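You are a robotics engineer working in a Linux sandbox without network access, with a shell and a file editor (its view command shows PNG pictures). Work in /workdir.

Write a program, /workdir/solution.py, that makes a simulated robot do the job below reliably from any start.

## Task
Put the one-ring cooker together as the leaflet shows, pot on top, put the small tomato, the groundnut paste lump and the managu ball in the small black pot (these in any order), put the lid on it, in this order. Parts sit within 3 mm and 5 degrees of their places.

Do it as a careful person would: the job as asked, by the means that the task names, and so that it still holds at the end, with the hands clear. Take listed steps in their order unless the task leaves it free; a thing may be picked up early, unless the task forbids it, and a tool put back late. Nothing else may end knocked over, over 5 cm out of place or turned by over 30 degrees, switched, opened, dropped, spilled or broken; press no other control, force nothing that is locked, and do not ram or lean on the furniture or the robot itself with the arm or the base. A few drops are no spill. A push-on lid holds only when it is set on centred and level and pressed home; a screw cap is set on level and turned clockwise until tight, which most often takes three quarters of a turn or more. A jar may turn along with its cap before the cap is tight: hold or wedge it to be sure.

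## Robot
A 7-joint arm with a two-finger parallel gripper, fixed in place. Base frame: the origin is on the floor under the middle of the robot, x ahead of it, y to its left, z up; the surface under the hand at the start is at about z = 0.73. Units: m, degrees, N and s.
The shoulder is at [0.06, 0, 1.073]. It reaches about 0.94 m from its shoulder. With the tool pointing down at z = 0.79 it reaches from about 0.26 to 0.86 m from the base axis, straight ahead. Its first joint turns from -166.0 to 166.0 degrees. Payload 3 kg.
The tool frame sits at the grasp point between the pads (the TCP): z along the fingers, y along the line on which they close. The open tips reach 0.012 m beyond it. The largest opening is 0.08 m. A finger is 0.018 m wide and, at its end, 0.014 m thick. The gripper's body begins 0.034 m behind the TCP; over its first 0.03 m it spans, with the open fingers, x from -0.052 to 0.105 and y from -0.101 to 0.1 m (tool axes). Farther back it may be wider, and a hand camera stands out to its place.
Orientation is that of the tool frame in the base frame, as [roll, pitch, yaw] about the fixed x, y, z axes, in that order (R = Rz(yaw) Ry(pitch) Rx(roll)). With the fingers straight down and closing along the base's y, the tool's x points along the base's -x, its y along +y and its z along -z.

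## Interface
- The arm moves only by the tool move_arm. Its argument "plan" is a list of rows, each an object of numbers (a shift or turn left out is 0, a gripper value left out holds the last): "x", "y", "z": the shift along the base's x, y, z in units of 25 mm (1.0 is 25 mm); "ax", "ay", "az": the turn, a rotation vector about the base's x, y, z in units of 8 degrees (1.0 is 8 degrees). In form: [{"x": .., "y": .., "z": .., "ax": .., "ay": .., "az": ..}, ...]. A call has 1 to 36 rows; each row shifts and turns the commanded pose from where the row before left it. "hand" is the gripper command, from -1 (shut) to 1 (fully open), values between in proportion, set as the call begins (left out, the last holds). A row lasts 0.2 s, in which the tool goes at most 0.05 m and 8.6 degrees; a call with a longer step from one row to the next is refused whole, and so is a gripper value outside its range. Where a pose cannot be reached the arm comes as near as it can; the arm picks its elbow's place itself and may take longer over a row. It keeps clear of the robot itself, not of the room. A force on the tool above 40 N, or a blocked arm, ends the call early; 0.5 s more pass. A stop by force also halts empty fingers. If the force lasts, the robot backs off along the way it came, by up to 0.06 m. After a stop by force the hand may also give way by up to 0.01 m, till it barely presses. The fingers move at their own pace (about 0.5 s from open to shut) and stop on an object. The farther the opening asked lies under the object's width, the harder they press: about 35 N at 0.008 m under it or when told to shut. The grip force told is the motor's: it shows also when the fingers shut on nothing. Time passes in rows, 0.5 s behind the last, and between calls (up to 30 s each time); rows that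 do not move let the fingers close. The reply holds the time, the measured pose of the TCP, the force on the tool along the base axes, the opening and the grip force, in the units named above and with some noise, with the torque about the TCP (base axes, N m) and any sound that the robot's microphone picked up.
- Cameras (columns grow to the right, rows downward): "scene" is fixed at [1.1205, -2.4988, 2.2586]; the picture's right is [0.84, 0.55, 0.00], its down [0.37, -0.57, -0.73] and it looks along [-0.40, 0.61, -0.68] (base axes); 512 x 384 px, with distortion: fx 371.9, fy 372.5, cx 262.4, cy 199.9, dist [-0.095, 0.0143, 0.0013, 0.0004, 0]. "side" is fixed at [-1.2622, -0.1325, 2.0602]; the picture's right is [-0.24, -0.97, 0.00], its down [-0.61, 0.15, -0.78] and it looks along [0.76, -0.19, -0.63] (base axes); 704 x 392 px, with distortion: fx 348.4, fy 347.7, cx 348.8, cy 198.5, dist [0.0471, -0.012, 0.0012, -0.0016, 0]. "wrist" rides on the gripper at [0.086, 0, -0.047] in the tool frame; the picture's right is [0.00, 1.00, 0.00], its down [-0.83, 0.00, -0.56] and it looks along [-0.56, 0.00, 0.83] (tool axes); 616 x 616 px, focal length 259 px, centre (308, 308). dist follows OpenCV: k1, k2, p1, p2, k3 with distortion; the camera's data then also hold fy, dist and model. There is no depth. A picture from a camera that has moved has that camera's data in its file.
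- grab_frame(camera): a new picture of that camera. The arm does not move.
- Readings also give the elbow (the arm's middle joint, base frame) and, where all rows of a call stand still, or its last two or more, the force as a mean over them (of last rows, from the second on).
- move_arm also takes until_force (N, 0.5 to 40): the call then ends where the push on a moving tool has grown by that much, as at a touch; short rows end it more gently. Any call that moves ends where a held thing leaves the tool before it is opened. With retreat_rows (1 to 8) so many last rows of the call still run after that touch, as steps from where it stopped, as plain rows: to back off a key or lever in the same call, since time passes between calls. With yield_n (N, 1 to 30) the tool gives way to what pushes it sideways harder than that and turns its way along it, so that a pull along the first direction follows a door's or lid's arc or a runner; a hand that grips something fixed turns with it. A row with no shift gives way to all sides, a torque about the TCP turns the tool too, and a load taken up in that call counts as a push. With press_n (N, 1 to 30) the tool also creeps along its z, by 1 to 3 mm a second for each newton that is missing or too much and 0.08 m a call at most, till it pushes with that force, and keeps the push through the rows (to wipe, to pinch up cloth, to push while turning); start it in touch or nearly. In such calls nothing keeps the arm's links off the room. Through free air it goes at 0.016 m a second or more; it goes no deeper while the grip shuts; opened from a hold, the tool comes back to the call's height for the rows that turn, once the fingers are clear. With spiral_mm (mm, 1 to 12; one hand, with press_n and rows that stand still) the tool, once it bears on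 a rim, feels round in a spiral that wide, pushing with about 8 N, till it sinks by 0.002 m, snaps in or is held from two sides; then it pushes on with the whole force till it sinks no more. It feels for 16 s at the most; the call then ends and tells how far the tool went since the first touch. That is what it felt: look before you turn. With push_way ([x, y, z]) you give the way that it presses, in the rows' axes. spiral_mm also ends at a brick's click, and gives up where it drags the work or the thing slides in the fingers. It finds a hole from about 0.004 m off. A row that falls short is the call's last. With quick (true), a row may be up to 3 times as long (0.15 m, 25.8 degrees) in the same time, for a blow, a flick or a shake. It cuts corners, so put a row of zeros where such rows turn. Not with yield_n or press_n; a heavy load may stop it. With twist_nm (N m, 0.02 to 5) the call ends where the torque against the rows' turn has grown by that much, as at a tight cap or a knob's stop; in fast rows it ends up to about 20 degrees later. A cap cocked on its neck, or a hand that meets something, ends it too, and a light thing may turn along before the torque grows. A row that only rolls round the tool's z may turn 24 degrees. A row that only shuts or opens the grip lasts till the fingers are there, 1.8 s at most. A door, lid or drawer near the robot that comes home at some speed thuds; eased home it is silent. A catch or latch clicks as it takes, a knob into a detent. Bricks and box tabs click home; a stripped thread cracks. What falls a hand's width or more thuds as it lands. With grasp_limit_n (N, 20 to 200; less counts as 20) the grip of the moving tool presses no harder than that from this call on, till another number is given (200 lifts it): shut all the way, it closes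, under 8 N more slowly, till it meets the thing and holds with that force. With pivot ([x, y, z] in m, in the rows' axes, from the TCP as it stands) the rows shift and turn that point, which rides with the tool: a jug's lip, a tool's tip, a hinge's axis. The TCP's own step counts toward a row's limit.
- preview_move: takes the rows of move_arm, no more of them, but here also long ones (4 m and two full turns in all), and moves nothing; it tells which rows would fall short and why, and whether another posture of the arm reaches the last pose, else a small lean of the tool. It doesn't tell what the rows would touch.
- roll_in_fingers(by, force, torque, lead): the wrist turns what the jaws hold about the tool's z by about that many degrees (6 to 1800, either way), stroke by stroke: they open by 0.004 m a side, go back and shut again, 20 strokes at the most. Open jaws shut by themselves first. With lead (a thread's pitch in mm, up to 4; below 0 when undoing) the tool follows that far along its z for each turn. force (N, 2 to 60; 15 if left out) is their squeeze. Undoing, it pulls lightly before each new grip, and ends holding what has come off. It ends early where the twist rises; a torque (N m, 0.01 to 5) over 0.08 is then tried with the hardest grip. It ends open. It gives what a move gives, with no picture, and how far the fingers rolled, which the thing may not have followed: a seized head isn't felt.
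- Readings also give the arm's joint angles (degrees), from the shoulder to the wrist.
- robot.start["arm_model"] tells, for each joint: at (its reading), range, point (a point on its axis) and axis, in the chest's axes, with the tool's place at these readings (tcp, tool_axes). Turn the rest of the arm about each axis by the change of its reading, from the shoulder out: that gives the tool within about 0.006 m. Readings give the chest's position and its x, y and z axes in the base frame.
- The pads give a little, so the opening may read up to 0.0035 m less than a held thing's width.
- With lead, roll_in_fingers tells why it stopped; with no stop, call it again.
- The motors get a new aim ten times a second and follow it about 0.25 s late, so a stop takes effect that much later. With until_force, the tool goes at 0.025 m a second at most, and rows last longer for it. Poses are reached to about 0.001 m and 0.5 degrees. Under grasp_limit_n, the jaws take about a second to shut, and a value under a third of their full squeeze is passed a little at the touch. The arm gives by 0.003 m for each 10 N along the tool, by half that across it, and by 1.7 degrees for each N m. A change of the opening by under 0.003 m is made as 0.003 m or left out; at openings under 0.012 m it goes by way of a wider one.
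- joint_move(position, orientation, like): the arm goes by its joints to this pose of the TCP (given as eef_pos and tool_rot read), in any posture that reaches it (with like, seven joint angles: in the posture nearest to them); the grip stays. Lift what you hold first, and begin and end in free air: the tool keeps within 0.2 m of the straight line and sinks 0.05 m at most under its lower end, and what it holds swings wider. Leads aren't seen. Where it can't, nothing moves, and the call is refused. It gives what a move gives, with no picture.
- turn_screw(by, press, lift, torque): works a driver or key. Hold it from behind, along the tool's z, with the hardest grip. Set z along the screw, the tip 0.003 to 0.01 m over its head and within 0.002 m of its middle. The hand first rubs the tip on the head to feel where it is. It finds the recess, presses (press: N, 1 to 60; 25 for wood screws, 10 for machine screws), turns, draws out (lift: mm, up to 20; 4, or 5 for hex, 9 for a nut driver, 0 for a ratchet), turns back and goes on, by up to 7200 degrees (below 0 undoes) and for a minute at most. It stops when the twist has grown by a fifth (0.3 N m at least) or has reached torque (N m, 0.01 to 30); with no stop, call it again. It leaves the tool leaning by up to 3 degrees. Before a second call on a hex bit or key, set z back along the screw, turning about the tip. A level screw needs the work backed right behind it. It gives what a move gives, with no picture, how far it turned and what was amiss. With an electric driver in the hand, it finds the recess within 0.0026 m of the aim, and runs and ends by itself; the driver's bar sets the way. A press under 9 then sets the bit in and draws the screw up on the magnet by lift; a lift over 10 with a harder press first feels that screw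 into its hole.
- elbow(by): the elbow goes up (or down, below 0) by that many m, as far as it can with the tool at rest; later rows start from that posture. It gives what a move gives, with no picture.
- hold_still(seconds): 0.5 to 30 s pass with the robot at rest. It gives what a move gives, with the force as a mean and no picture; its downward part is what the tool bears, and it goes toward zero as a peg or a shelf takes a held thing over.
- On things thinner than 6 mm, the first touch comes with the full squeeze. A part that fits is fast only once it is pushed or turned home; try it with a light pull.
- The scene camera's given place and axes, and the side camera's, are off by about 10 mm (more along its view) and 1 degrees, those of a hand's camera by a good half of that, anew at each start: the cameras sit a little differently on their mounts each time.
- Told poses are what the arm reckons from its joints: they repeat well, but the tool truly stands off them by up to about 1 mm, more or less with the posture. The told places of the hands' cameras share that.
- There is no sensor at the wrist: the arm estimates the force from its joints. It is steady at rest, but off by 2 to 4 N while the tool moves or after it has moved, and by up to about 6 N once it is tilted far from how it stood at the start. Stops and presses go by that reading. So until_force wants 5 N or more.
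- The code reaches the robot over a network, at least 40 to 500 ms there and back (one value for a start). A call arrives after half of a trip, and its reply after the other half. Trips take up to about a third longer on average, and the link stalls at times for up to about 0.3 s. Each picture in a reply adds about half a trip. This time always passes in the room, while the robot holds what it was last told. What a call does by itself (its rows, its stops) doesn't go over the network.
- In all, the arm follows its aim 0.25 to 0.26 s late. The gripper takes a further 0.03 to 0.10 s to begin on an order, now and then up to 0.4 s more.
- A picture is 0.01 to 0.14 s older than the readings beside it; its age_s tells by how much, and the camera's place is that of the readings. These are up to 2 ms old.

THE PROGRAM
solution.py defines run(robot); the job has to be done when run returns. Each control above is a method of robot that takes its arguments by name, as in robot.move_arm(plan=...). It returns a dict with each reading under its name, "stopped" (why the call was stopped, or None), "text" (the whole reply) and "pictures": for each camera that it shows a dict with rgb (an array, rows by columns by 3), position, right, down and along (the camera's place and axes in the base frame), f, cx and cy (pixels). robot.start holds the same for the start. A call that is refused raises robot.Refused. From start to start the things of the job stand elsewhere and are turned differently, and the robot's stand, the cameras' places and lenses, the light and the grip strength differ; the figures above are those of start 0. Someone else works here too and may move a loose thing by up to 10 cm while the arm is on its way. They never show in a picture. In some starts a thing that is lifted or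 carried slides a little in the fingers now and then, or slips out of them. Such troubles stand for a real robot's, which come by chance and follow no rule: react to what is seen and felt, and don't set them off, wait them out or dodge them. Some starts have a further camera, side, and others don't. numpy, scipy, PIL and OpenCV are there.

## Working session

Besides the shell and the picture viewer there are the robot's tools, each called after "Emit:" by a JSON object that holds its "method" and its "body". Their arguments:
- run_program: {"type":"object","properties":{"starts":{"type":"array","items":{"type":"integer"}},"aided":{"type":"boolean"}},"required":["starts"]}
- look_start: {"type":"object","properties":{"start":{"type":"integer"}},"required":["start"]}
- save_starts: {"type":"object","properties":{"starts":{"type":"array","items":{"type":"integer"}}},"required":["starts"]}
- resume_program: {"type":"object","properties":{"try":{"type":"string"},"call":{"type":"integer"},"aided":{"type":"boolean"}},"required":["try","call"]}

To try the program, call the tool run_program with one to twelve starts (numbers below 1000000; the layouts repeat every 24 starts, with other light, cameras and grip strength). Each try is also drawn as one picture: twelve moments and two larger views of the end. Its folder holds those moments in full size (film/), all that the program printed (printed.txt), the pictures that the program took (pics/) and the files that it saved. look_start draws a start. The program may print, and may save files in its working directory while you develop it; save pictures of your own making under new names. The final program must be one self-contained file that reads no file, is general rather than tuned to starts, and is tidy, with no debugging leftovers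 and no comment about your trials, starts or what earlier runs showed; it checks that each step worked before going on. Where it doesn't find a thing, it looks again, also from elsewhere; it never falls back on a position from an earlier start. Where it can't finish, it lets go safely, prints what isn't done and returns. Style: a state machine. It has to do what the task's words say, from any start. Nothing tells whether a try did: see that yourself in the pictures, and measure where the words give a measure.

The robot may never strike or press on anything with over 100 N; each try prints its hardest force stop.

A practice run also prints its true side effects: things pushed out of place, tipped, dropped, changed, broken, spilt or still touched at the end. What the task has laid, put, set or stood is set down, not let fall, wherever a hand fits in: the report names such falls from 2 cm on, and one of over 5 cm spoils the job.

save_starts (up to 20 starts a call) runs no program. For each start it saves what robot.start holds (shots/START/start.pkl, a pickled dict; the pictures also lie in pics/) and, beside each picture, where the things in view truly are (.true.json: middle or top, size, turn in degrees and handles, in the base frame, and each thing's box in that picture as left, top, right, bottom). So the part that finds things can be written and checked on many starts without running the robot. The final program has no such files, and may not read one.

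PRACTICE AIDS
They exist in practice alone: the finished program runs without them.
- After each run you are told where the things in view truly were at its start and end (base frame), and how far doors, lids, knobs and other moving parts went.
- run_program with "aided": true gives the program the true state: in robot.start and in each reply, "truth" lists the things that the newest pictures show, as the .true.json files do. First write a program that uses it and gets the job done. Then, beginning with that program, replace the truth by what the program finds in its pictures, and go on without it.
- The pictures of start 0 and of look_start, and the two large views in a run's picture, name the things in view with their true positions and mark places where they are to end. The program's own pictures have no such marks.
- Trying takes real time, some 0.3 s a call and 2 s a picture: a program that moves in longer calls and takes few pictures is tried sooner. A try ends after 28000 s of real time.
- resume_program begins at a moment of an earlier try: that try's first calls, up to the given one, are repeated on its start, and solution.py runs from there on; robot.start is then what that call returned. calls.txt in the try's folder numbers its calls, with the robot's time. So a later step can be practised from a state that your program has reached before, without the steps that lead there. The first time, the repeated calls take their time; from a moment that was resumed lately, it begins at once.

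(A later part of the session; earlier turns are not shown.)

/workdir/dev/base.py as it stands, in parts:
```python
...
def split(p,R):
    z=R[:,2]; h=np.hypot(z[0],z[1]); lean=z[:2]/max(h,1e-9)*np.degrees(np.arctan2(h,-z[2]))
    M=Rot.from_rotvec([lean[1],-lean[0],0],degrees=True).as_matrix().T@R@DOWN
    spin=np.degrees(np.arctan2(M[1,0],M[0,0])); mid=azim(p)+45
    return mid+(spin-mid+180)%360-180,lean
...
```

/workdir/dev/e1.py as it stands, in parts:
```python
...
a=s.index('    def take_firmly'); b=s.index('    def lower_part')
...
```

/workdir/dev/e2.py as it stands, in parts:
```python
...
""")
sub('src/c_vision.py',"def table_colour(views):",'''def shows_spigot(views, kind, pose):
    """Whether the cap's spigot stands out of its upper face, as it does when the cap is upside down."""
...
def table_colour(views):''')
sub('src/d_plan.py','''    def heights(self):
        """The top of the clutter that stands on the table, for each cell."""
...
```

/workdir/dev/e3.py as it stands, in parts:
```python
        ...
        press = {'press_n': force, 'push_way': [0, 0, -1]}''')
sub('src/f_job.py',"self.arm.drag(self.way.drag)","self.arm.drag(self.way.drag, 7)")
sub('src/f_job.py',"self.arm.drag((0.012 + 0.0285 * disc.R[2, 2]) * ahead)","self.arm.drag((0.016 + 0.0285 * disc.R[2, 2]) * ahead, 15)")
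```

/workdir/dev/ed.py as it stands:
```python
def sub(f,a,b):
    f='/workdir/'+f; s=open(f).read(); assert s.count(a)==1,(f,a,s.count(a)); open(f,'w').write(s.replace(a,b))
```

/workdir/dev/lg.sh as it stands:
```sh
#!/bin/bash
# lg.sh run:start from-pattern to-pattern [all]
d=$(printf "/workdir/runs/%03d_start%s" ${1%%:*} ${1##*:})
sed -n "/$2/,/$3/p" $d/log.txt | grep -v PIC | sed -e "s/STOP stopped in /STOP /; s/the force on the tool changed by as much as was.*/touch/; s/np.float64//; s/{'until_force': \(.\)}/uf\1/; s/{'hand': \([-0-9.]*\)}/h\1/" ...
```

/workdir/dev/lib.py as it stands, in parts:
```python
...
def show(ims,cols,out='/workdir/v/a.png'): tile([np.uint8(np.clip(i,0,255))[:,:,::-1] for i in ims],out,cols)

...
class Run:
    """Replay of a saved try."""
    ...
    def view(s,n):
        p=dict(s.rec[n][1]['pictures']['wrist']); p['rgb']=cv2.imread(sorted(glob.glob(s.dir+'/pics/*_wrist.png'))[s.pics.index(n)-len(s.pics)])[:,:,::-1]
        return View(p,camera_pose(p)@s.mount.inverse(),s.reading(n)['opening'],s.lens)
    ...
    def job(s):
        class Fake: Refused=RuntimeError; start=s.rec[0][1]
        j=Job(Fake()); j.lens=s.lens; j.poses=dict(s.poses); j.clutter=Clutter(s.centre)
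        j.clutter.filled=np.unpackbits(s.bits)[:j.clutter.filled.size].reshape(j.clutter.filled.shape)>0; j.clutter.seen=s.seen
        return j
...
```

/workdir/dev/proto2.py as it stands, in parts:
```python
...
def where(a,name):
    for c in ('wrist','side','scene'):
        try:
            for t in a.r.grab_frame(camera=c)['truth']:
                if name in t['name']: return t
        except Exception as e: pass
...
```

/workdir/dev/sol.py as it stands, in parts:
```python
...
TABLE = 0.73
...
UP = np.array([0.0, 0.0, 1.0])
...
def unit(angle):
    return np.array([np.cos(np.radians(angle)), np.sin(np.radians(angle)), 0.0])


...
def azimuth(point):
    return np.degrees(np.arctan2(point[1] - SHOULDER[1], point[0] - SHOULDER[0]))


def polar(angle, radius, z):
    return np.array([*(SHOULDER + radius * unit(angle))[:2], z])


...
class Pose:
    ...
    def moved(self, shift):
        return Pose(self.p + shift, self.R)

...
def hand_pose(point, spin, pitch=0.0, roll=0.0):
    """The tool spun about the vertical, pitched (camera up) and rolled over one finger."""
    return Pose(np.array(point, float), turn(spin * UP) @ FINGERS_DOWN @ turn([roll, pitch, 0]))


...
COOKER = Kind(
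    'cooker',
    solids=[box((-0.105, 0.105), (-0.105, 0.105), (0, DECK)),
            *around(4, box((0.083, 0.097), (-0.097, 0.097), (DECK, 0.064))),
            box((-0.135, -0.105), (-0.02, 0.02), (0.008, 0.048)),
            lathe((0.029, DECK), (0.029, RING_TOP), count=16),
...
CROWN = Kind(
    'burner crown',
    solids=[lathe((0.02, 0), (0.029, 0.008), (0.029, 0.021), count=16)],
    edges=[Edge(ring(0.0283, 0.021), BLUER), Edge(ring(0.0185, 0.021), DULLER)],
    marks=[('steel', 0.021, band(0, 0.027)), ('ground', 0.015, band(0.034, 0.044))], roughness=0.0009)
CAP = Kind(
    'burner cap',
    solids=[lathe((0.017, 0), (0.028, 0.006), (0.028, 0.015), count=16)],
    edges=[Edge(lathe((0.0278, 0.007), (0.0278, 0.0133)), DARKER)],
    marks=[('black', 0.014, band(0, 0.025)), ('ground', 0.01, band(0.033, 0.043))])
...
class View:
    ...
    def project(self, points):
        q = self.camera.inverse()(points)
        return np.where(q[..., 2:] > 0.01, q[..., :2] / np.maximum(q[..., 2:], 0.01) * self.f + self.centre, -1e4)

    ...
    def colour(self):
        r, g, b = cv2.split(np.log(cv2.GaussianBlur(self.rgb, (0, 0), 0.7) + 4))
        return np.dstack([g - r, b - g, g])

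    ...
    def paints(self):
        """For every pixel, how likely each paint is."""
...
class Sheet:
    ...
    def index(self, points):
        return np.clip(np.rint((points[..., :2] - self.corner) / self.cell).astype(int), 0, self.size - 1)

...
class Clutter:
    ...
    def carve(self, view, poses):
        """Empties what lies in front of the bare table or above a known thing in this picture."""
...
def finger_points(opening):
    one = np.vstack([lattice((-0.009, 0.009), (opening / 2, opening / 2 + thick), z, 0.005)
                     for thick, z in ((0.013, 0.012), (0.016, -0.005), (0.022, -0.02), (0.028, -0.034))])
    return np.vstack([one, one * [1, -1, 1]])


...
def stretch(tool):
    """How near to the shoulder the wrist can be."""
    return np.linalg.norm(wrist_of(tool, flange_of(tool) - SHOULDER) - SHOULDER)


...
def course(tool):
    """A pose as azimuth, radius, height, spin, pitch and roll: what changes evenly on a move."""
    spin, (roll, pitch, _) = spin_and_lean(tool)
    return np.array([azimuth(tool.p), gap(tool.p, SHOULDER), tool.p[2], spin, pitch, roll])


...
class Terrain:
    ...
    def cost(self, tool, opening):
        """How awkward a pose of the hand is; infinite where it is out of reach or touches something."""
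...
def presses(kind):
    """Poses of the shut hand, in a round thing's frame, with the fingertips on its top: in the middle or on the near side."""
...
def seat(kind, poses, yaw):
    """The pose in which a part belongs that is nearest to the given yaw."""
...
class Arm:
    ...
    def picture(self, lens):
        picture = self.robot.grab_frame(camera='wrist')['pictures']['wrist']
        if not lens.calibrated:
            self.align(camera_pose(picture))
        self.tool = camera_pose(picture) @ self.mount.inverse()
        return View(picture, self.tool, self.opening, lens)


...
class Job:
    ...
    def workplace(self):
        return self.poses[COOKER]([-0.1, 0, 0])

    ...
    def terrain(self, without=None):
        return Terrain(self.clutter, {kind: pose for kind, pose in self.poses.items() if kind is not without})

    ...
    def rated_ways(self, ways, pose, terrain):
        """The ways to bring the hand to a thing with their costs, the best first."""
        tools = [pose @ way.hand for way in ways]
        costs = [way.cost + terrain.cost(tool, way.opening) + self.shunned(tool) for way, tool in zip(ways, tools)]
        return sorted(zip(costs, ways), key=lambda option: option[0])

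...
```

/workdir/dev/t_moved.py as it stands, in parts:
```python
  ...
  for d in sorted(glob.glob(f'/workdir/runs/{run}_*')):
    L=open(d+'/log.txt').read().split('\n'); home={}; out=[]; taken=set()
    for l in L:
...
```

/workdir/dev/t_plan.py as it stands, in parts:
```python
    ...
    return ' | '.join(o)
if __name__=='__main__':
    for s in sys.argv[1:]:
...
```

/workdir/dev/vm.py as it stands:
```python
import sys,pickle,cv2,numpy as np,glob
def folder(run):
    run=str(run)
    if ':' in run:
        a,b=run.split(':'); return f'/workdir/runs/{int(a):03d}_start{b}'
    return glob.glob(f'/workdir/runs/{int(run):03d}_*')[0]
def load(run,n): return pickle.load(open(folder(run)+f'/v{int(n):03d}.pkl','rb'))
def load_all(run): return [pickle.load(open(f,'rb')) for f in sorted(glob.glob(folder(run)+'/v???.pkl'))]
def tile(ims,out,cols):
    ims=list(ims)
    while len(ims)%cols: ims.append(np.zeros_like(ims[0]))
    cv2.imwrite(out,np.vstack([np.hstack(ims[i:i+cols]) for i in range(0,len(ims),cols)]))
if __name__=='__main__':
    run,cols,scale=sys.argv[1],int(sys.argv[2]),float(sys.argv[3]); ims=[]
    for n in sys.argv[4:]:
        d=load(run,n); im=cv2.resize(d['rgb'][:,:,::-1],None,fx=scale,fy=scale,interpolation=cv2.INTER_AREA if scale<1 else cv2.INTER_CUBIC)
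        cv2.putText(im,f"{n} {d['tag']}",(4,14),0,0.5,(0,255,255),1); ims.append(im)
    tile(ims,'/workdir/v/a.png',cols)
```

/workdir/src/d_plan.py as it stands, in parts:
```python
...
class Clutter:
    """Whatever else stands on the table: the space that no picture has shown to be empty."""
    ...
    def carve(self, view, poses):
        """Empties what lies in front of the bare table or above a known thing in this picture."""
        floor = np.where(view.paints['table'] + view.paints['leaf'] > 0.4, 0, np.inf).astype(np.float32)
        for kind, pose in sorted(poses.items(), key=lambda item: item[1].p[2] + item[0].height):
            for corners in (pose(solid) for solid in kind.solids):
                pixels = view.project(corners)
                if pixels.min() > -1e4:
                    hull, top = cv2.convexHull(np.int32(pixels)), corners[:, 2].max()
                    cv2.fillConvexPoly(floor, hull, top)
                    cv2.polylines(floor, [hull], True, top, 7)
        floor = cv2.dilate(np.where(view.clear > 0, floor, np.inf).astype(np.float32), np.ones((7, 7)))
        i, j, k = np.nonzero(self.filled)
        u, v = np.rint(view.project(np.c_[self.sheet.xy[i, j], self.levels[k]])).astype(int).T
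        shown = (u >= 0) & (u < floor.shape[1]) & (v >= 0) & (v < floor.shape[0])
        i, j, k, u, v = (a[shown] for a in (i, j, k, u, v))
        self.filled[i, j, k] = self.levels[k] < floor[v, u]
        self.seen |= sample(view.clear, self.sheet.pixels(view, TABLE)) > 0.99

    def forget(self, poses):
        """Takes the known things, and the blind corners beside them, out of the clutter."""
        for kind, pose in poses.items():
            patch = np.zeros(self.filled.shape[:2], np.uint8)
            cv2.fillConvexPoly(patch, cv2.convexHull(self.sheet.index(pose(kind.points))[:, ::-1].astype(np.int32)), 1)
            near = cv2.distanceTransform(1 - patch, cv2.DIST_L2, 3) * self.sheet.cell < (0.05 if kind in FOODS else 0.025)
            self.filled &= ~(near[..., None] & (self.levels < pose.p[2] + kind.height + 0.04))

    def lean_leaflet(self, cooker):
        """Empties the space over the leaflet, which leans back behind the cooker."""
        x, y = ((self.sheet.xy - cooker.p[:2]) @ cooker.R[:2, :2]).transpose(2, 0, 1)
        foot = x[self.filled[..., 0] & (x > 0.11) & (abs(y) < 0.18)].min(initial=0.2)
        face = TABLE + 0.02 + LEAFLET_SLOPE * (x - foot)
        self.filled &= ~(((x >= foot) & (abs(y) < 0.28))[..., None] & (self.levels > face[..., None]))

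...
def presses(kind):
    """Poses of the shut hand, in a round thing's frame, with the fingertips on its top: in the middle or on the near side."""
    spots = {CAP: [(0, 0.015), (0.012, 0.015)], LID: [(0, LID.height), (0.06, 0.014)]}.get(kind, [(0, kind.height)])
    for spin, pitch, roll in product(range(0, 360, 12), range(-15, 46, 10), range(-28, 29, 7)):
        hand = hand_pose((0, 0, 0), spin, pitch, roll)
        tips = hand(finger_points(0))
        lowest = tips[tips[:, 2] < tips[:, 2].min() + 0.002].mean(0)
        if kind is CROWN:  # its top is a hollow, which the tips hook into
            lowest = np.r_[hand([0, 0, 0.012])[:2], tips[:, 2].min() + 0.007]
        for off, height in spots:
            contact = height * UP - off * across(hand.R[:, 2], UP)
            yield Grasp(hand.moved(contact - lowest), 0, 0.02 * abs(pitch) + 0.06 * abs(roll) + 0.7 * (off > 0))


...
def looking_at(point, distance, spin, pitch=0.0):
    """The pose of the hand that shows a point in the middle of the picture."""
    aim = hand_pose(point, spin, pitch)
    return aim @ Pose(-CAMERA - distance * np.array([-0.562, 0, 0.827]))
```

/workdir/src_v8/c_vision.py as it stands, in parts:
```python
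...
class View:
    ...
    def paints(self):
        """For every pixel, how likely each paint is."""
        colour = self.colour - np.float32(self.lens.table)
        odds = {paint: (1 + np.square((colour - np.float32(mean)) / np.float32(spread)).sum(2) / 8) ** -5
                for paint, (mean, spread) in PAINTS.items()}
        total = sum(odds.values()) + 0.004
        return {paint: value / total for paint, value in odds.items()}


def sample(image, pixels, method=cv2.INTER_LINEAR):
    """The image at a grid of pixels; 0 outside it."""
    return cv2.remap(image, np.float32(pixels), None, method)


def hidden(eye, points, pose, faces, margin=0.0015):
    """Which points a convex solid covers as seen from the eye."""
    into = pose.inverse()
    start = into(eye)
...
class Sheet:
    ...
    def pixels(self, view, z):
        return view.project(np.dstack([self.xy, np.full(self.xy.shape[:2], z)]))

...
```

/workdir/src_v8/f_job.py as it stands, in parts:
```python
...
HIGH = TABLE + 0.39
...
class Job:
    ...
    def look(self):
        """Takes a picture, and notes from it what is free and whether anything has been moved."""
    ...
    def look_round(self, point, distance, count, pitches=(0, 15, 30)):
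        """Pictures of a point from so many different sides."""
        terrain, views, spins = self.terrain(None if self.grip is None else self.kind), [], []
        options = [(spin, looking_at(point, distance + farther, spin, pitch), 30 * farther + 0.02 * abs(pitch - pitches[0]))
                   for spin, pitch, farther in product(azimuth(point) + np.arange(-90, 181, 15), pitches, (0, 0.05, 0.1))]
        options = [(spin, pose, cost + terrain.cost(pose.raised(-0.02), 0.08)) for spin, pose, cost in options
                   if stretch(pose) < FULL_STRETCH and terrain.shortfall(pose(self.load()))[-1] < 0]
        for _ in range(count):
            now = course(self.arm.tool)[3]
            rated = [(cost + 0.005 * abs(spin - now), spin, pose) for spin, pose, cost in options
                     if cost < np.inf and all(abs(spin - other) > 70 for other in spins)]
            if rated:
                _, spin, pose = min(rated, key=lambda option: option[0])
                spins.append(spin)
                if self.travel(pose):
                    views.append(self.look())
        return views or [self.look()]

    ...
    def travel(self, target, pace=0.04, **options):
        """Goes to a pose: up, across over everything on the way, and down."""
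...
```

Emit:
{"method": "resume_program", "body": {"try": "067_start137", "call": 42, "aided": true}}

```text
start 137: the program ran to its end; ended at 391 s after 141 calls; force stops 0; side effects: none; picture: runs/069_start137/film.png
truly, at the start (base frame, m): burner crown middle [0.792, 0.428, 0.74], turned 14.0 degrees; little burner cap middle [0.772, 0.312, 0.737], turned -23.0 degrees; square pan support middle [0.587, 0.348, 0.753], turned 94.0 degrees; small black pot middle [0.455, -0.204, 0.769], turned 101.0 degrees; small tomato middle [0.539, 0.171, 0.757], turned 24.0 degrees; groundnut paste lump middle [0.551, 0.012, 0.755], turned -86.0 degrees; managu ball middle [0.545, 0.092, 0.758], turned -86.0 degrees; steel pot lid middle [0.77, -0.206, 0.75], turned 66.0 degrees; upper burr middle [0.565, 0.515, 0.74], turned -90.0 degrees; crank grip middle [0.655, 0.49, 0.758], turned -90.0 degrees; lower burr middle [0.565, 0.605, 0.737], turned -90.0 degrees; spacer collar middle [0.655, 0.555, 0.745], turned -90.0 degrees; feed worm middle [0.655, 0.618, 0.747], turned -90.0 degrees
truly, at the end (base frame, m): burner crown middle [0.751, 0.08, 0.802], turned -14.0 degrees; little burner cap middle [0.779, 0.32, 0.737], turned -22.0 degrees; square pan support middle [0.587, 0.348, 0.753], turned 94.0 degrees; small black pot middle [0.455, -0.204, 0.769], turned 101.0 degrees; small tomato middle [0.539, 0.171, 0.757], turned 24.0 degrees; groundnut paste lump middle [0.551, 0.012, 0.755], turned -86.0 degrees; managu ball middle [0.545, 0.092, 0.758], turned -86.0 degrees; steel pot lid middle [0.77, -0.206, 0.75], turned 66.0 degrees; spindle cap middle [0.73, 0.482, 0.74], turned -90.0 degrees; crank grip middle [0.655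, 0.49, 0.758], turned -90.0 degrees; mill spindle middle [0.83, 0.555, 0.829], turned -90.0 degrees; one-ring cooker middle [0.748, 0.08, 0.769], turned -90.0 degrees; mill thumb nut middle [0.73, 0.547, 0.739], turned -90.0 degrees; spindle holder middle [0.83, 0.555, 0.752], turned -90.0 degrees; upper burr middle [0.565, 0.515, 0.74], turned -90.0 degrees; mill thumb nut middle [0.73, 0.615, 0.739], turned -90.0 degrees
90 0 28 -1 True dz0.1 hand [-18.  -0.   0.] cap [-17.  -1.]
90 0 28 1 True dz0.1 hand [19.  1.  0.] cap [20.  0.]
90 0 21 -1 True dz0.9 hand [-18.  -0.  -0.] cap [-19.  -1.]
90 0 21 1 True dz0.8 hand [19.  1. -0.] cap [19.  1.]
90 0 14 -1 True dz0.5 hand [-18.  -1.   0.] cap [-18.  -1.]
90 0 14 1 True dz0.4 hand [20.  1.  0.] cap [20.  0.]
90 0 7 -1 True dz0.8 hand [-18.  -0.   0.] cap [-18.   0.]
90 0 7 1 True dz1.1 hand [19.  0. -0.] cap [20.  0.]
180 35 0 -1 True dz-0.1 hand [-18.  -0.  -0.] cap [-19.  -0.]
180 35 0 1 True dz-0.2 hand [19. -0.  0.] cap [20.  0.]
120 35 21 -1 True dz0.4 hand [-19.   0.   0.] cap [-19.  -0.]
120 35 21 1 True dz0.6 hand [19.  1. -0.] cap [18.  2.]
150 35 7 -1 True dz0.8 hand [-19.  -0.  -0.] cap [-19.  -0.]
150 35 7 1 True dz0.8 hand [20.  2.  0.] cap [20.  3.]
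90 15 21 -1 True dz0.9 hand [-19.  -0.  -0.] cap [-19.  -0.]
90 15 21 1 True dz1.0 hand [20.  1. -0.] cap [21.  1.]
```

```bash
cd /workdir/dev; python3 - <<'E'
from ed import sub
sub('src/f_job.py','''        options = [(spin, looking_at(point, distance + farther, spin, pitch), 30 * farther + 0.02 * abs(pitch - pitches[0]))
                   for spin, pitch, farther in product(azimuth(point) + np.arange(-90, 181, 15), pitches, (0, 0.05, 0.1))]
''','''        heading = azimuth(point)
        options = [(spin, looking_at(point - nearer * unit(heading), distance + farther, spin, pitch),
                    30 * (farther + nearer) + 0.02 * abs(pitch - pitches[0]))
                   for spin, pitch, farther, nearer
                   in product(heading + np.arange(-90, 181, 15), pitches, (0, 0.05, 0.1), (0, 0.35 * distance))]
''')
sub('src/d_plan.py','(0.012, 0.015)]','(0.005, 0.015)]')
E
cat > p_insp.py <<'E'
def probe(j,say):
    c=j.poses[CAP].p; j.look_round(np.r_[c[:2],0.76],0.33,3)
    for off in (12,22):
        h=azimuth(c)+off; j.travel(hand_pose(polar(h,0.82,HIGH-0.06),h+180,30)); j.look()
    for off in (15,25):
        h=azimuth(c)+off; j.travel(hand_pose(polar(h,0.76,HIGH-0.07),h-80,0)); j.look()
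E
python3 resume.py 67:136 1 p_insp.py
```

```text
(no output)
```

Emit:
{"method": "resume_program", "body": {"try": "067_start136", "call": 44, "aided": true}}

```text
start 136: the program ran to its end; ended at 170 s after 24 calls; force stops 0; side effects: none; picture: runs/070_start136/film.png
truly, at the start (base frame, m): burner crown middle [0.847, 0.049, 0.74], turned -25.0 degrees; little burner cap middle [0.912, 0.191, 0.737], turned 77.0 degrees; square pan support middle [0.587, 0.081, 0.753], turned 70.0 degrees; small black pot middle [0.56, -0.441, 0.769], turned -60.0 degrees; small tomato middle [0.602, -0.097, 0.757], turned -10.0 degrees; groundnut paste lump middle [0.521, -0.234, 0.755], turned -120.0 degrees; managu ball middle [0.562, -0.165, 0.758], turned -120.0 degrees; steel pot lid middle [0.796, -0.382, 0.75], turned -89.0 degrees; prep board middle [0.562, -0.166, 0.734], turned -120.0 degrees; one-ring cooker middle [0.798, -0.17, 0.769], turned -90.0 degrees; crank grip middle [0.705, 0.24, 0.758], turned -90.0 degrees; upper burr middle [0.615, 0.265, 0.74], turned -90.0 degrees
truly, at the end (base frame, m): burner crown middle [0.8, -0.17, 0.802], turned -16.0 degrees; little burner cap middle [0.912, 0.191, 0.737], turned 77.0 degrees; square pan support middle [0.587, 0.081, 0.753], turned 70.0 degrees; small black pot middle [0.56, -0.441, 0.769], turned -60.0 degrees; small tomato middle [0.602, -0.097, 0.757], turned -10.0 degrees; groundnut paste lump middle [0.521, -0.234, 0.755], turned -120.0 degrees; managu ball middle [0.562, -0.165, 0.758], turned -120.0 degrees; steel pot lid middle [0.796, -0.382, 0.75], turned -89.0 degrees; mill stand middle [0.755, 0.52, 0.819], turned -90.0 degrees; feed worm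 middle [0.705, 0.368, 0.747], turned -90.0 degrees; bridge bar middle [0.615, 0.52, 0.737], turned -90.0 degrees; lower burr middle [0.615, 0.355, 0.737], turned -90.0 degrees; mill thumb nut middle [0.78, 0.365, 0.739], turned -90.0 degrees; spacer collar middle [0.705, 0.305, 0.745], turned -90.0 degrees; mill spindle middle [0.88, 0.305, 0.829], turned -90.0 degrees; crank grip middle [0.705, 0.24, 0.758], turned -90.0 degrees
```

```bash
cd /workdir/dev; ./lg.sh 70:136 "." "ZZZ" all; cat > t_far3.py <<'E'
from lib import *
r=Run('70:136'); j=r.job(); j.kind=CAP; j.poses[CROWN]=seat(CROWN,j.poses,0); ims=[]; pics=[]
p=j.poses[CAP]
f=lambda a,w:(round(float(a),1),np.round(course(p@w.hand)[3:]-[azimuth(p.p),0,0]).astype(int).tolist(),round(float(course(p@w.hand)[1]),3))
for n in r.pics:
    v=r.view(n); j.clutter.carve(v,j.poses); pics.append(cv2.resize(255*(v.rgb/255)**0.8,(300,300)))
    T=j.terrain(CAP); c=j.poses[CAP].p; i,k=T.sheet.index(c); h=T.swollen[0][i-50:i+50,k-35:k+65]
    im=cv2.applyColorMap(np.uint8(np.clip((h-TABLE+0.01)/0.2,0,1)*255),cv2.COLORMAP_TURBO)[:,:,::-1].copy(); cv2.circle(im,(35,50),9,(255,255,255),1)
    ims.append(cv2.resize(im[::-1,::-1],(300,300),interpolation=cv2.INTER_NEAREST))
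    print(n,'edge',np.round(h[45,50:85:4]-TABLE,2),[f(*x) for x in j.rated_ways(j.ways[CAP],p,T)[:1]],[f(*x) for x in j.rated_ways([*presses(CAP)],p,T)[:3]])
z=np.zeros((300,300,3)); pad=lambda l:l+[z]*(8-len(l))
show(pad(ims)[:4]+pad(pics)[:4]+pad(ims)[4:]+pad(pics)[4:],4)
E
python3 t_far3.py
```

```text
  #1 120.1s n15  [0.8152, 0.169, 0.9858] s-0 p0.1 r-0.0 w0.0722 g0.0 F[0.8, -0.5, 1.5]    
  #3 128.4s n33  [0.8858, 0.1915, 1.0464] s165 p30.0 r-0.2 w0.0722 g0.0 F[-0.8, 1.7, 0.8]    
  #4 129.6s n0 {'by': 0.2} [0.8857, 0.1914, 1.0465] s165 p30.0 r-0.2 w0.0722 g0.1 F[-0.8, 1.7, 0.8]   el14 
  #5 131.5s n5  [0.8859, 0.1923, 1.0047] s165 p30.0 r0.4 w0.0722 g0.0 F[0.5, 0.4, 1.8]    
  #7 137.4s n21  [0.7947, 0.066, 0.9867] s82 p0.0 r-0.2 w0.0722 g0.1 F[1.6, 1.1, 0.1]    
  #9 144.3s n26  [0.806, 0.342, 1.06] s180 p30.0 r0.1 w0.0722 g0.0 F[0.1, 0.4, 0.9]    
  #10 145.7s n0 {'by': 0.2} [0.806, 0.3419, 1.0601] s180 p30.0 r0.1 w0.0722 g0.0 F[0.8, -0.5, 1.3]   el14 
  #12 148.9s n8  [0.7335, 0.4661, 1.06] s180 p29.6 r-0.3 w0.0722 g0.0 F[0.0, -0.2, 1.6]    
  #13 150.4s n0 {'by': 0.2} [0.7335, 0.4661, 1.0598] s180 p29.6 r-0.3 w0.0722 g0.0 F[0.3, 0.5, 1.1]   el5 
  #15 159.5s n36  [0.734, 0.3677, 1.0567] s-44 p4.4 r-0.1 w0.0722 g0.0 F[1.3, 0.9, 0.7]    
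  #16 161.9s n8  [0.7328, 0.3523, 1.056] s-80 p0.2 r-0.2 w0.0722 g0.1 F[1.1, 0.6, -1.3]    
  #17 163.3s n0 {'by': 0.2} [0.7328, 0.3525, 1.056] s-80 p0.2 r-0.1 w0.0722 g0.1 F[1.6, 0.0, 0.1]   el-17 
  #18 164.8s n3  [0.7329, 0.3527, 1.0489] s-80 p-0.1 r0.3 w0.0722 g0.0 F[0.2, 0.6, 0.8]    
  #20 168.1s n8  [0.6606, 0.463, 1.0504] s-80 p0.2 r-0.2 w0.0722 g0.1 F[0.7, 1.1, 0.0]    
  #21 169.3s n0 {'by': 0.2} [0.6607, 0.463, 1.0505] s-80 p0.2 r-0.2 w0.0722 g0.1 F[0.6, 1.1, -0.1]   el-14 
2 edge [-0.73 -0.73  0.07  0.19  0.18  0.15  0.13  0.12  0.08] [(inf, [-13, -15, -3], 0.872)] [(inf, [-13, -15, -28], 0.878), (inf, [-13, -15, -28], 0.874), (inf, [-13, -15, -21], 0.879)]
6 edge [-0.73 -0.73  0.07  0.19  0.18  0.15  0.13  0.12  0.08] [(inf, [-13, -15, -3], 0.872)] [(inf, [-13, -15, -28], 0.878), (inf, [-13, -15, -28], 0.874), (inf, [-13, -15, -21], 0.879)]
8 edge [-0.73 -0.73  0.07  0.19  0.18  0.15  0.13  0.11  0.06] [(inf, [-13, -15, -3], 0.872)] [(inf, [-13, -15, -28], 0.878), (inf, [-13, -15, -28], 0.874), (inf, [-13, -15, -21], 0.879)]
11 edge [-0.73 -0.73  0.07  0.09  0.14  0.15  0.13  0.11  0.06] [(inf, [-13, -15, -3], 0.872)] [(inf, [-13, -15, -28], 0.878), (inf, [-13, -15, -28], 0.874), (inf, [-13, -15, -21], 0.879)]
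14 edge [-0.73 -0.73  0.06  0.08  0.11  0.11  0.11  0.09  0.06] [(inf, [-13, -15, -3], 0.872)] [(8.7, [131, 25, 21], 0.874), (inf, [-13, -15, -28], 0.878), (inf, [-13, -15, -28], 0.874)]
19 edge [-0.73 -0.73  0.06  0.07  0.08  0.09  0.08  0.07  0.06] [(inf, [-13, -15, -3], 0.872)] [(8.7, [143, 25, 21], 0.873), (8.7, [131, 25, 21], 0.874), (inf, [-13, -15, -28], 0.878)]
22 edge [-0.73 -0.73  0.06  0.07  0.08  0.09  0.07  0.07  0.06] [(inf, [-13, -15, -3], 0.872)] [(8.7, [143, 25, 21], 0.873), (8.7, [131, 25, 21], 0.874), (inf, [-13, -15, -28], 0.878)]
```

View /workdir/v/a.png

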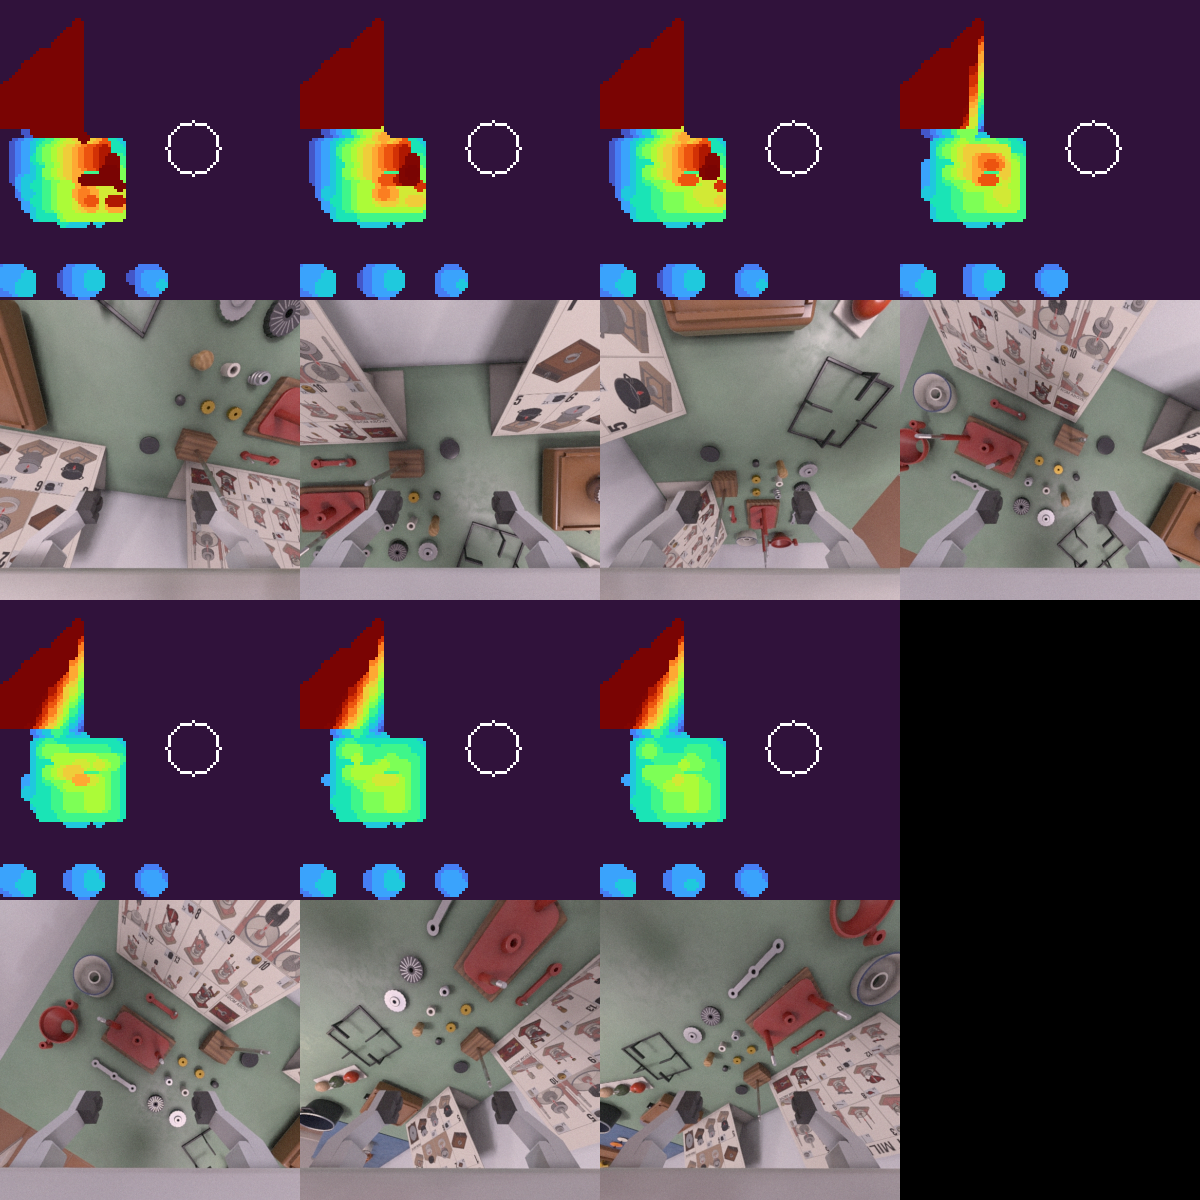

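```bash
cd /workdir/dev; cat > t_rod.py <<'E'
from lib import *
ims=[[],[],[]]
for name,n,c in (('70:136',14,(0.88,0.305)),('70:136',19,(0.88,0.305)),('70:136',2,(0.88,0.305)),('67:141',None,(0.83,0.355)),('67:134',None,(0.83,0.355))):
    r=Run(name); n=n or r.pics[4]; v=r.view(n); u=np.clip(v.project(np.array([*c,0.83])),85,530).astype(int); sl=np.s_[u[1]-80:u[1]+80,u[0]-80:u[0]+80]
    g=cv2.GaussianBlur(v.colour[...,2],(0,0),1); e=np.hypot(cv2.Sobel(g,-1,1,0),cv2.Sobel(g,-1,0,1))/8
    big=lambda a:cv2.resize(np.float32(a[sl]),(240,240),interpolation=cv2.INTER_NEAREST)
    bare=v.paints['table']+v.paints['leaf']>0.4
    ims[0].append(big(255*(v.rgb/255)**0.8)); ims[1].append(big(np.dstack([bare*255]*3))); ims[2].append(big(np.dstack([np.clip(e/0.04,0,1)*255]*3)))
    print(name,np.percentile(e[cv2.erode(np.uint8(bare),np.ones((9,9)))>0],[50,90,99,99.9]))
show(sum(ims,[]),5)
E
python3 t_rod.py
```

```text
70:136 [0.0065704  0.01635816 0.05251973 0.11031242]
70:136 [0.00695623 0.01740295 0.06372387 0.11506949]
70:136 [0.00645713 0.01883381 0.06024817 0.10460846]
67:141 [0.00549302 0.01958822 0.07321288 0.14780318]
67:134 [0.00495514 0.02161677 0.08655716 0.14946402]
```

View /workdir/v/a.png

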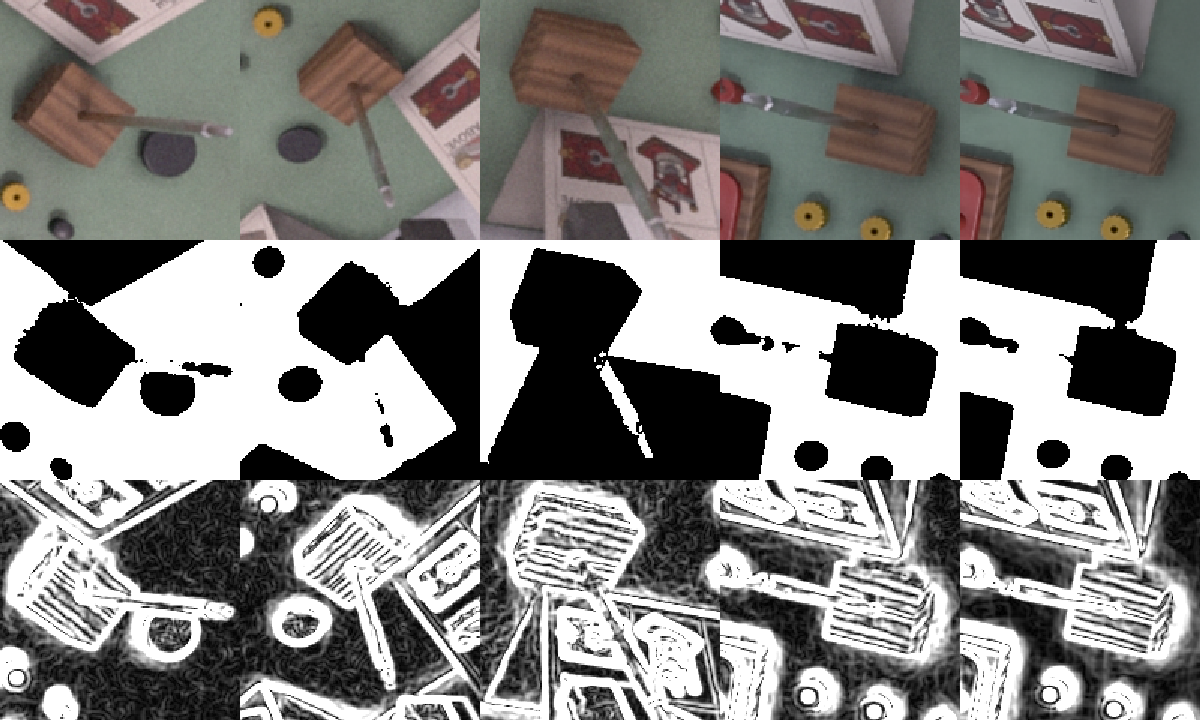

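```bash
cd /workdir/dev; python3 - <<'E'
from ed import sub
sub('src/c_vision.py','''        return {paint: value / total for paint, value in odds.items()}
''','''        return {paint: value / total for paint, value in odds.items()}

    @cached_property
    def bare(self):
        """Where the bare table shows: green, smooth and wide, unlike a steel rod that mirrors it."""
        light = cv2.GaussianBlur(self.colour[..., 2], (0, 0), 1)
        slope = np.hypot(cv2.Sobel(light, -1, 1, 0), cv2.Sobel(light, -1, 0, 1)) / 8
        green = self.paints['table'] + self.paints['leaf'] > 0.4
        smooth = slope < max(0.03, 4 * np.median(slope[green]) if green.any() else 0)
        return cv2.morphologyEx(np.uint8(green & smooth), cv2.MORPH_OPEN, np.ones((9, 9))) > 0
''')
sub('src/d_plan.py','''        """Empties what lies in front of the bare table or above a known thing in this picture."""
        floor = np.where(view.paints['table'] + view.paints['leaf'] > 0.4, 0, np.inf).astype(np.float32)
''','''        """Empties what lies in front of the bare table or above a large known thing in this picture."""
        floor = np.where(view.bare, 0, np.inf).astype(np.float32)
''')
sub('src/d_plan.py','''                if pixels.min() > -1e4:
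                    hull''','''                if kind.radius > 0.05 and pixels.min() > -1e4:
                    hull''')
sub('src/d_plan.py','''cv2.polylines(floor, [hull], True, top, 7)
        floor = cv2.dilate(np.where(view.clear > 0, floor, np.inf).astype(np.float32), np.ones((7, 7)))''','''cv2.polylines(floor, [hull], True, top, 11)
        floor = cv2.dilate(np.where(view.clear > 0, floor, np.inf).astype(np.float32), np.ones((5, 5)))''')
E
cat > t_clut.py <<'E'
from lib import *
def rebuilt(r,upto=8,extra=()):
    j=r.job(); old=j.clutter; j.clutter=Clutter(r.centre)
    for n in r.pics[:60]:
        if n>r.nsurvey: break
        if n>=r.first: j.clutter.carve(r.view(n),j.poses)
    j.clutter.forget(j.poses); j.clutter.lean_leaflet(j.poses[COOKER])
    for v in extra: j.clutter.carve(v,j.poses)
    return j,old
def load(name):
    r=Run(name); import re
    L=open(r.dir+'/log.txt').read()
    r.first=int(re.findall(r'#(\d+)',L.split('== find_cooker')[0])[-1])+1; r.nsurvey=int(re.findall(r'#(\d+)',L.split('== survey')[0])[-1]); return r
def hmap(j,c=None,half=150,size=400):
    T=j.terrain(); i,k=T.sheet.index(j.workplace()+[0.05,0,0] if c is None else c); h=np.pad(T.swollen[0],200)[i+200-half:i+200+half,k+200-half:k+200+half]
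    im=cv2.applyColorMap(np.uint8(np.clip((h-TABLE+0.01)/0.22,0,1)*255),cv2.COLORMAP_TURBO)[:,:,::-1].copy()
    return cv2.resize(im[::-1,::-1],(size,size),interpolation=cv2.INTER_NEAREST)
if __name__=='__main__':
    a,b=[],[]
    for name in sys.argv[1:]:
        r=load(name); ex=[Run('70:136').view(n) for n in Run('70:136').pics] if name=='67:136' else []
        j,old=rebuilt(r,extra=ex); b.append(hmap(j,half=200)); j.clutter=old; a.append(hmap(j,half=200))
    show(a+b,len(a))
E
python3 t_clut.py 67:136 67:141 67:132
```

```text
(no output)
```

View /workdir/v/a.png

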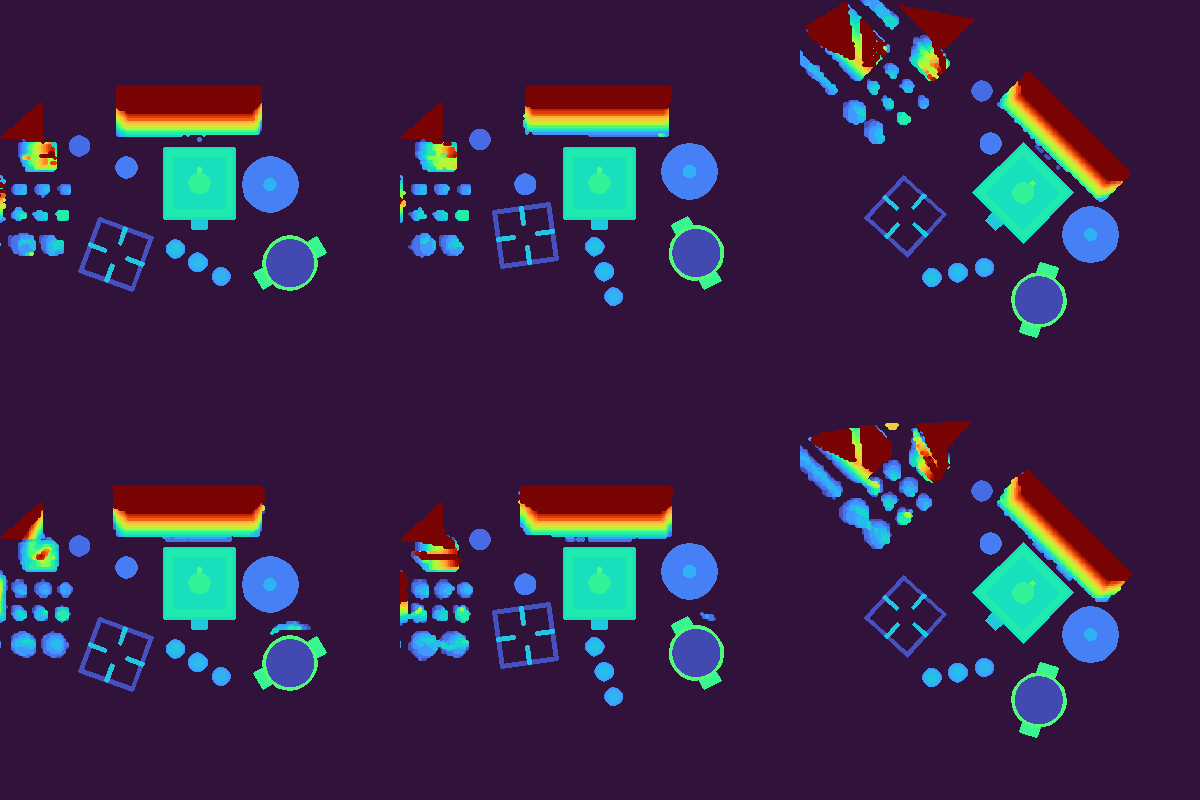

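```bash
cd /workdir/dev; python3 - <<'E'
from ed import sub
sub('src/c_vision.py','''        return cv2.morphologyEx(np.uint8(green & smooth), cv2.MORPH_OPEN, np.ones((9, 9))) > 0
''','''        fringe = cv2.dilate(np.uint8(~green), np.ones((11, 11))) > 0
        return cv2.morphologyEx(np.uint8(green & (smooth | fringe)), cv2.MORPH_OPEN, np.ones((9, 9))) > 0
''')
sub('src/d_plan.py','''cv2.polylines(floor, [hull], True, top, 11)
        floor = cv2.dilate(np.where(view.clear > 0, floor, np.inf).astype(np.float32), np.ones((5, 5)))''','''cv2.polylines(floor, [hull], True, top, 7)
        floor = cv2.dilate(np.where(view.clear > 0, floor, np.inf).astype(np.float32), np.ones((7, 7)))''')
E
python3 t_clut.py 67:136 67:141 67:132
```

```text
(no output)
```

View /workdir/v/a.png

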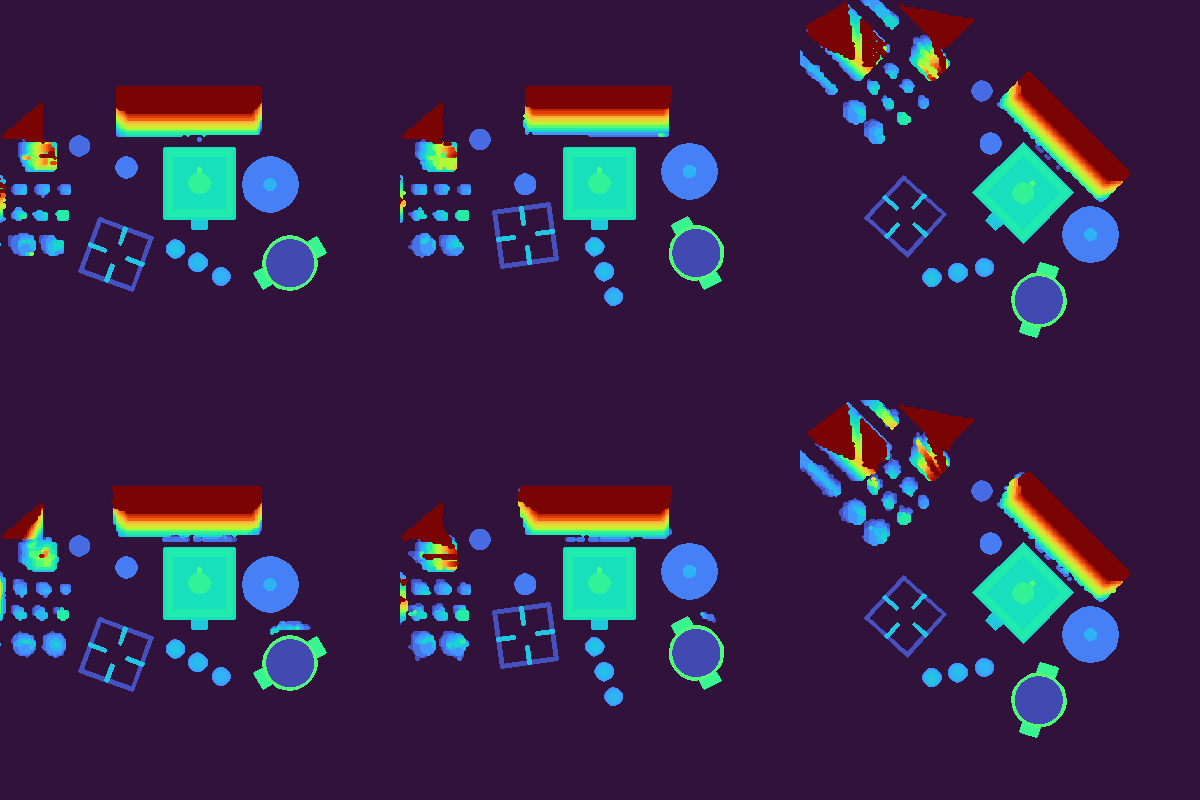

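```bash
cd /workdir/dev; python3 - <<'E'
from ed import sub
sub('src/c_vision.py','''        light = cv2.GaussianBlur(self.colour[..., 2], (0, 0), 1)
        slope = np.hypot(cv2.Sobel(light, -1, 1, 0), cv2.Sobel(light, -1, 0, 1)) / 8
        green = self.paints['table'] + self.paints['leaf'] > 0.4
        smooth = slope < max(0.03, 4 * np.median(slope[green]) if green.any() else 0)
''','''        fine, coarse = (cv2.GaussianBlur(self.colour[..., 2], (0, 0), blur) for blur in (1, 2.5))
        green = self.paints['table'] + self.paints['leaf'] > 0.4
        smooth = abs(fine - coarse) < 0.03
''')
E
python3 t_clut.py 67:136 67:141 67:132
cat > t_far4.py <<'E'
from t_clut import *
import sol
r=load('67:136'); R=Run('70:136'); j,old=rebuilt(r,extra=[R.view(n) for n in R.pics]); j.kind=CAP; j.poses[CROWN]=seat(CROWN,j.poses,0)
T=j.terrain(CAP); p=j.poses[CAP]; az=azimuth(p.p)
i,k=T.sheet.index(np.array([0.88,0.305])); print('rod',T.swollen[0][i-2:i+3,k-2:k+3].max())
for fs in (0.714,0.717):
  sol.FULL_STRETCH=fs; out=[]
  for spin,pitch,roll in product(range(-90,200,6),range(-15,50,5),range(-32,33,4)):
    hand=hand_pose((0,0,0),az+spin,pitch,roll)
    if hand.R[:2,2]@unit(az)[:2]<0.35: continue
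    tips=hand(finger_points(0)); low=tips[tips[:,2]<tips[:,2].min()+0.002].mean(0)
    t=hand.moved(p.p+0.015*UP-low-0.005*unit(az)); c=T.cost(t,0)
    if c<np.inf: out.append((round(float(c),1),spin,pitch,roll,round(float(stretch(t)),4)))
  print(fs,len(out),sorted(out)[:12])
for name in ['67:%d'%s for s in range(132,144)]:
    r=load(name); v=r.view(r.pics[3]); f,c=(cv2.GaussianBlur(v.colour[...,2],(0,0),b) for b in (1,2.5)); g=cv2.erode(np.uint8(v.paints['table']>0.4),np.ones((15,15)))>0
    print(name,np.round(np.percentile(abs(f-c)[g],[50,99,99.9]),3),round(v.bare[g].mean(),4),end=' | ')
E
python3 t_far4.py
```

```text
rod 0.931
0.714 0 []
0.717 1 [(6.4, 120, 20, 24, 0.7156)]
67:132 [0.004 0.015 0.021] 0.9999 | 67:133 [0.004 0.016 0.022] 0.9999 | 67:134 [0.002 0.011 0.017] 1.0 | 67:135 [0.002 0.012 0.018] 1.0 | 67:136 [0.004 0.017 0.023] 0.9998 | 67:137 [0.003 0.012 0.019] 1.0 | 67:138 [0.004 0.016 0.022] 1.0 | 67:139 [0.004 0.017 0.024] 0.9999 | 67:140 [0.005 0.019 0.026] 0.9997 | 67:141 [0.003 0.013 0.019] 1.0 | 67:142 [0.002 0.011 0.017] 1.0 | 67:143 [0.004 0.018 0.024] 0.9998 | 
```

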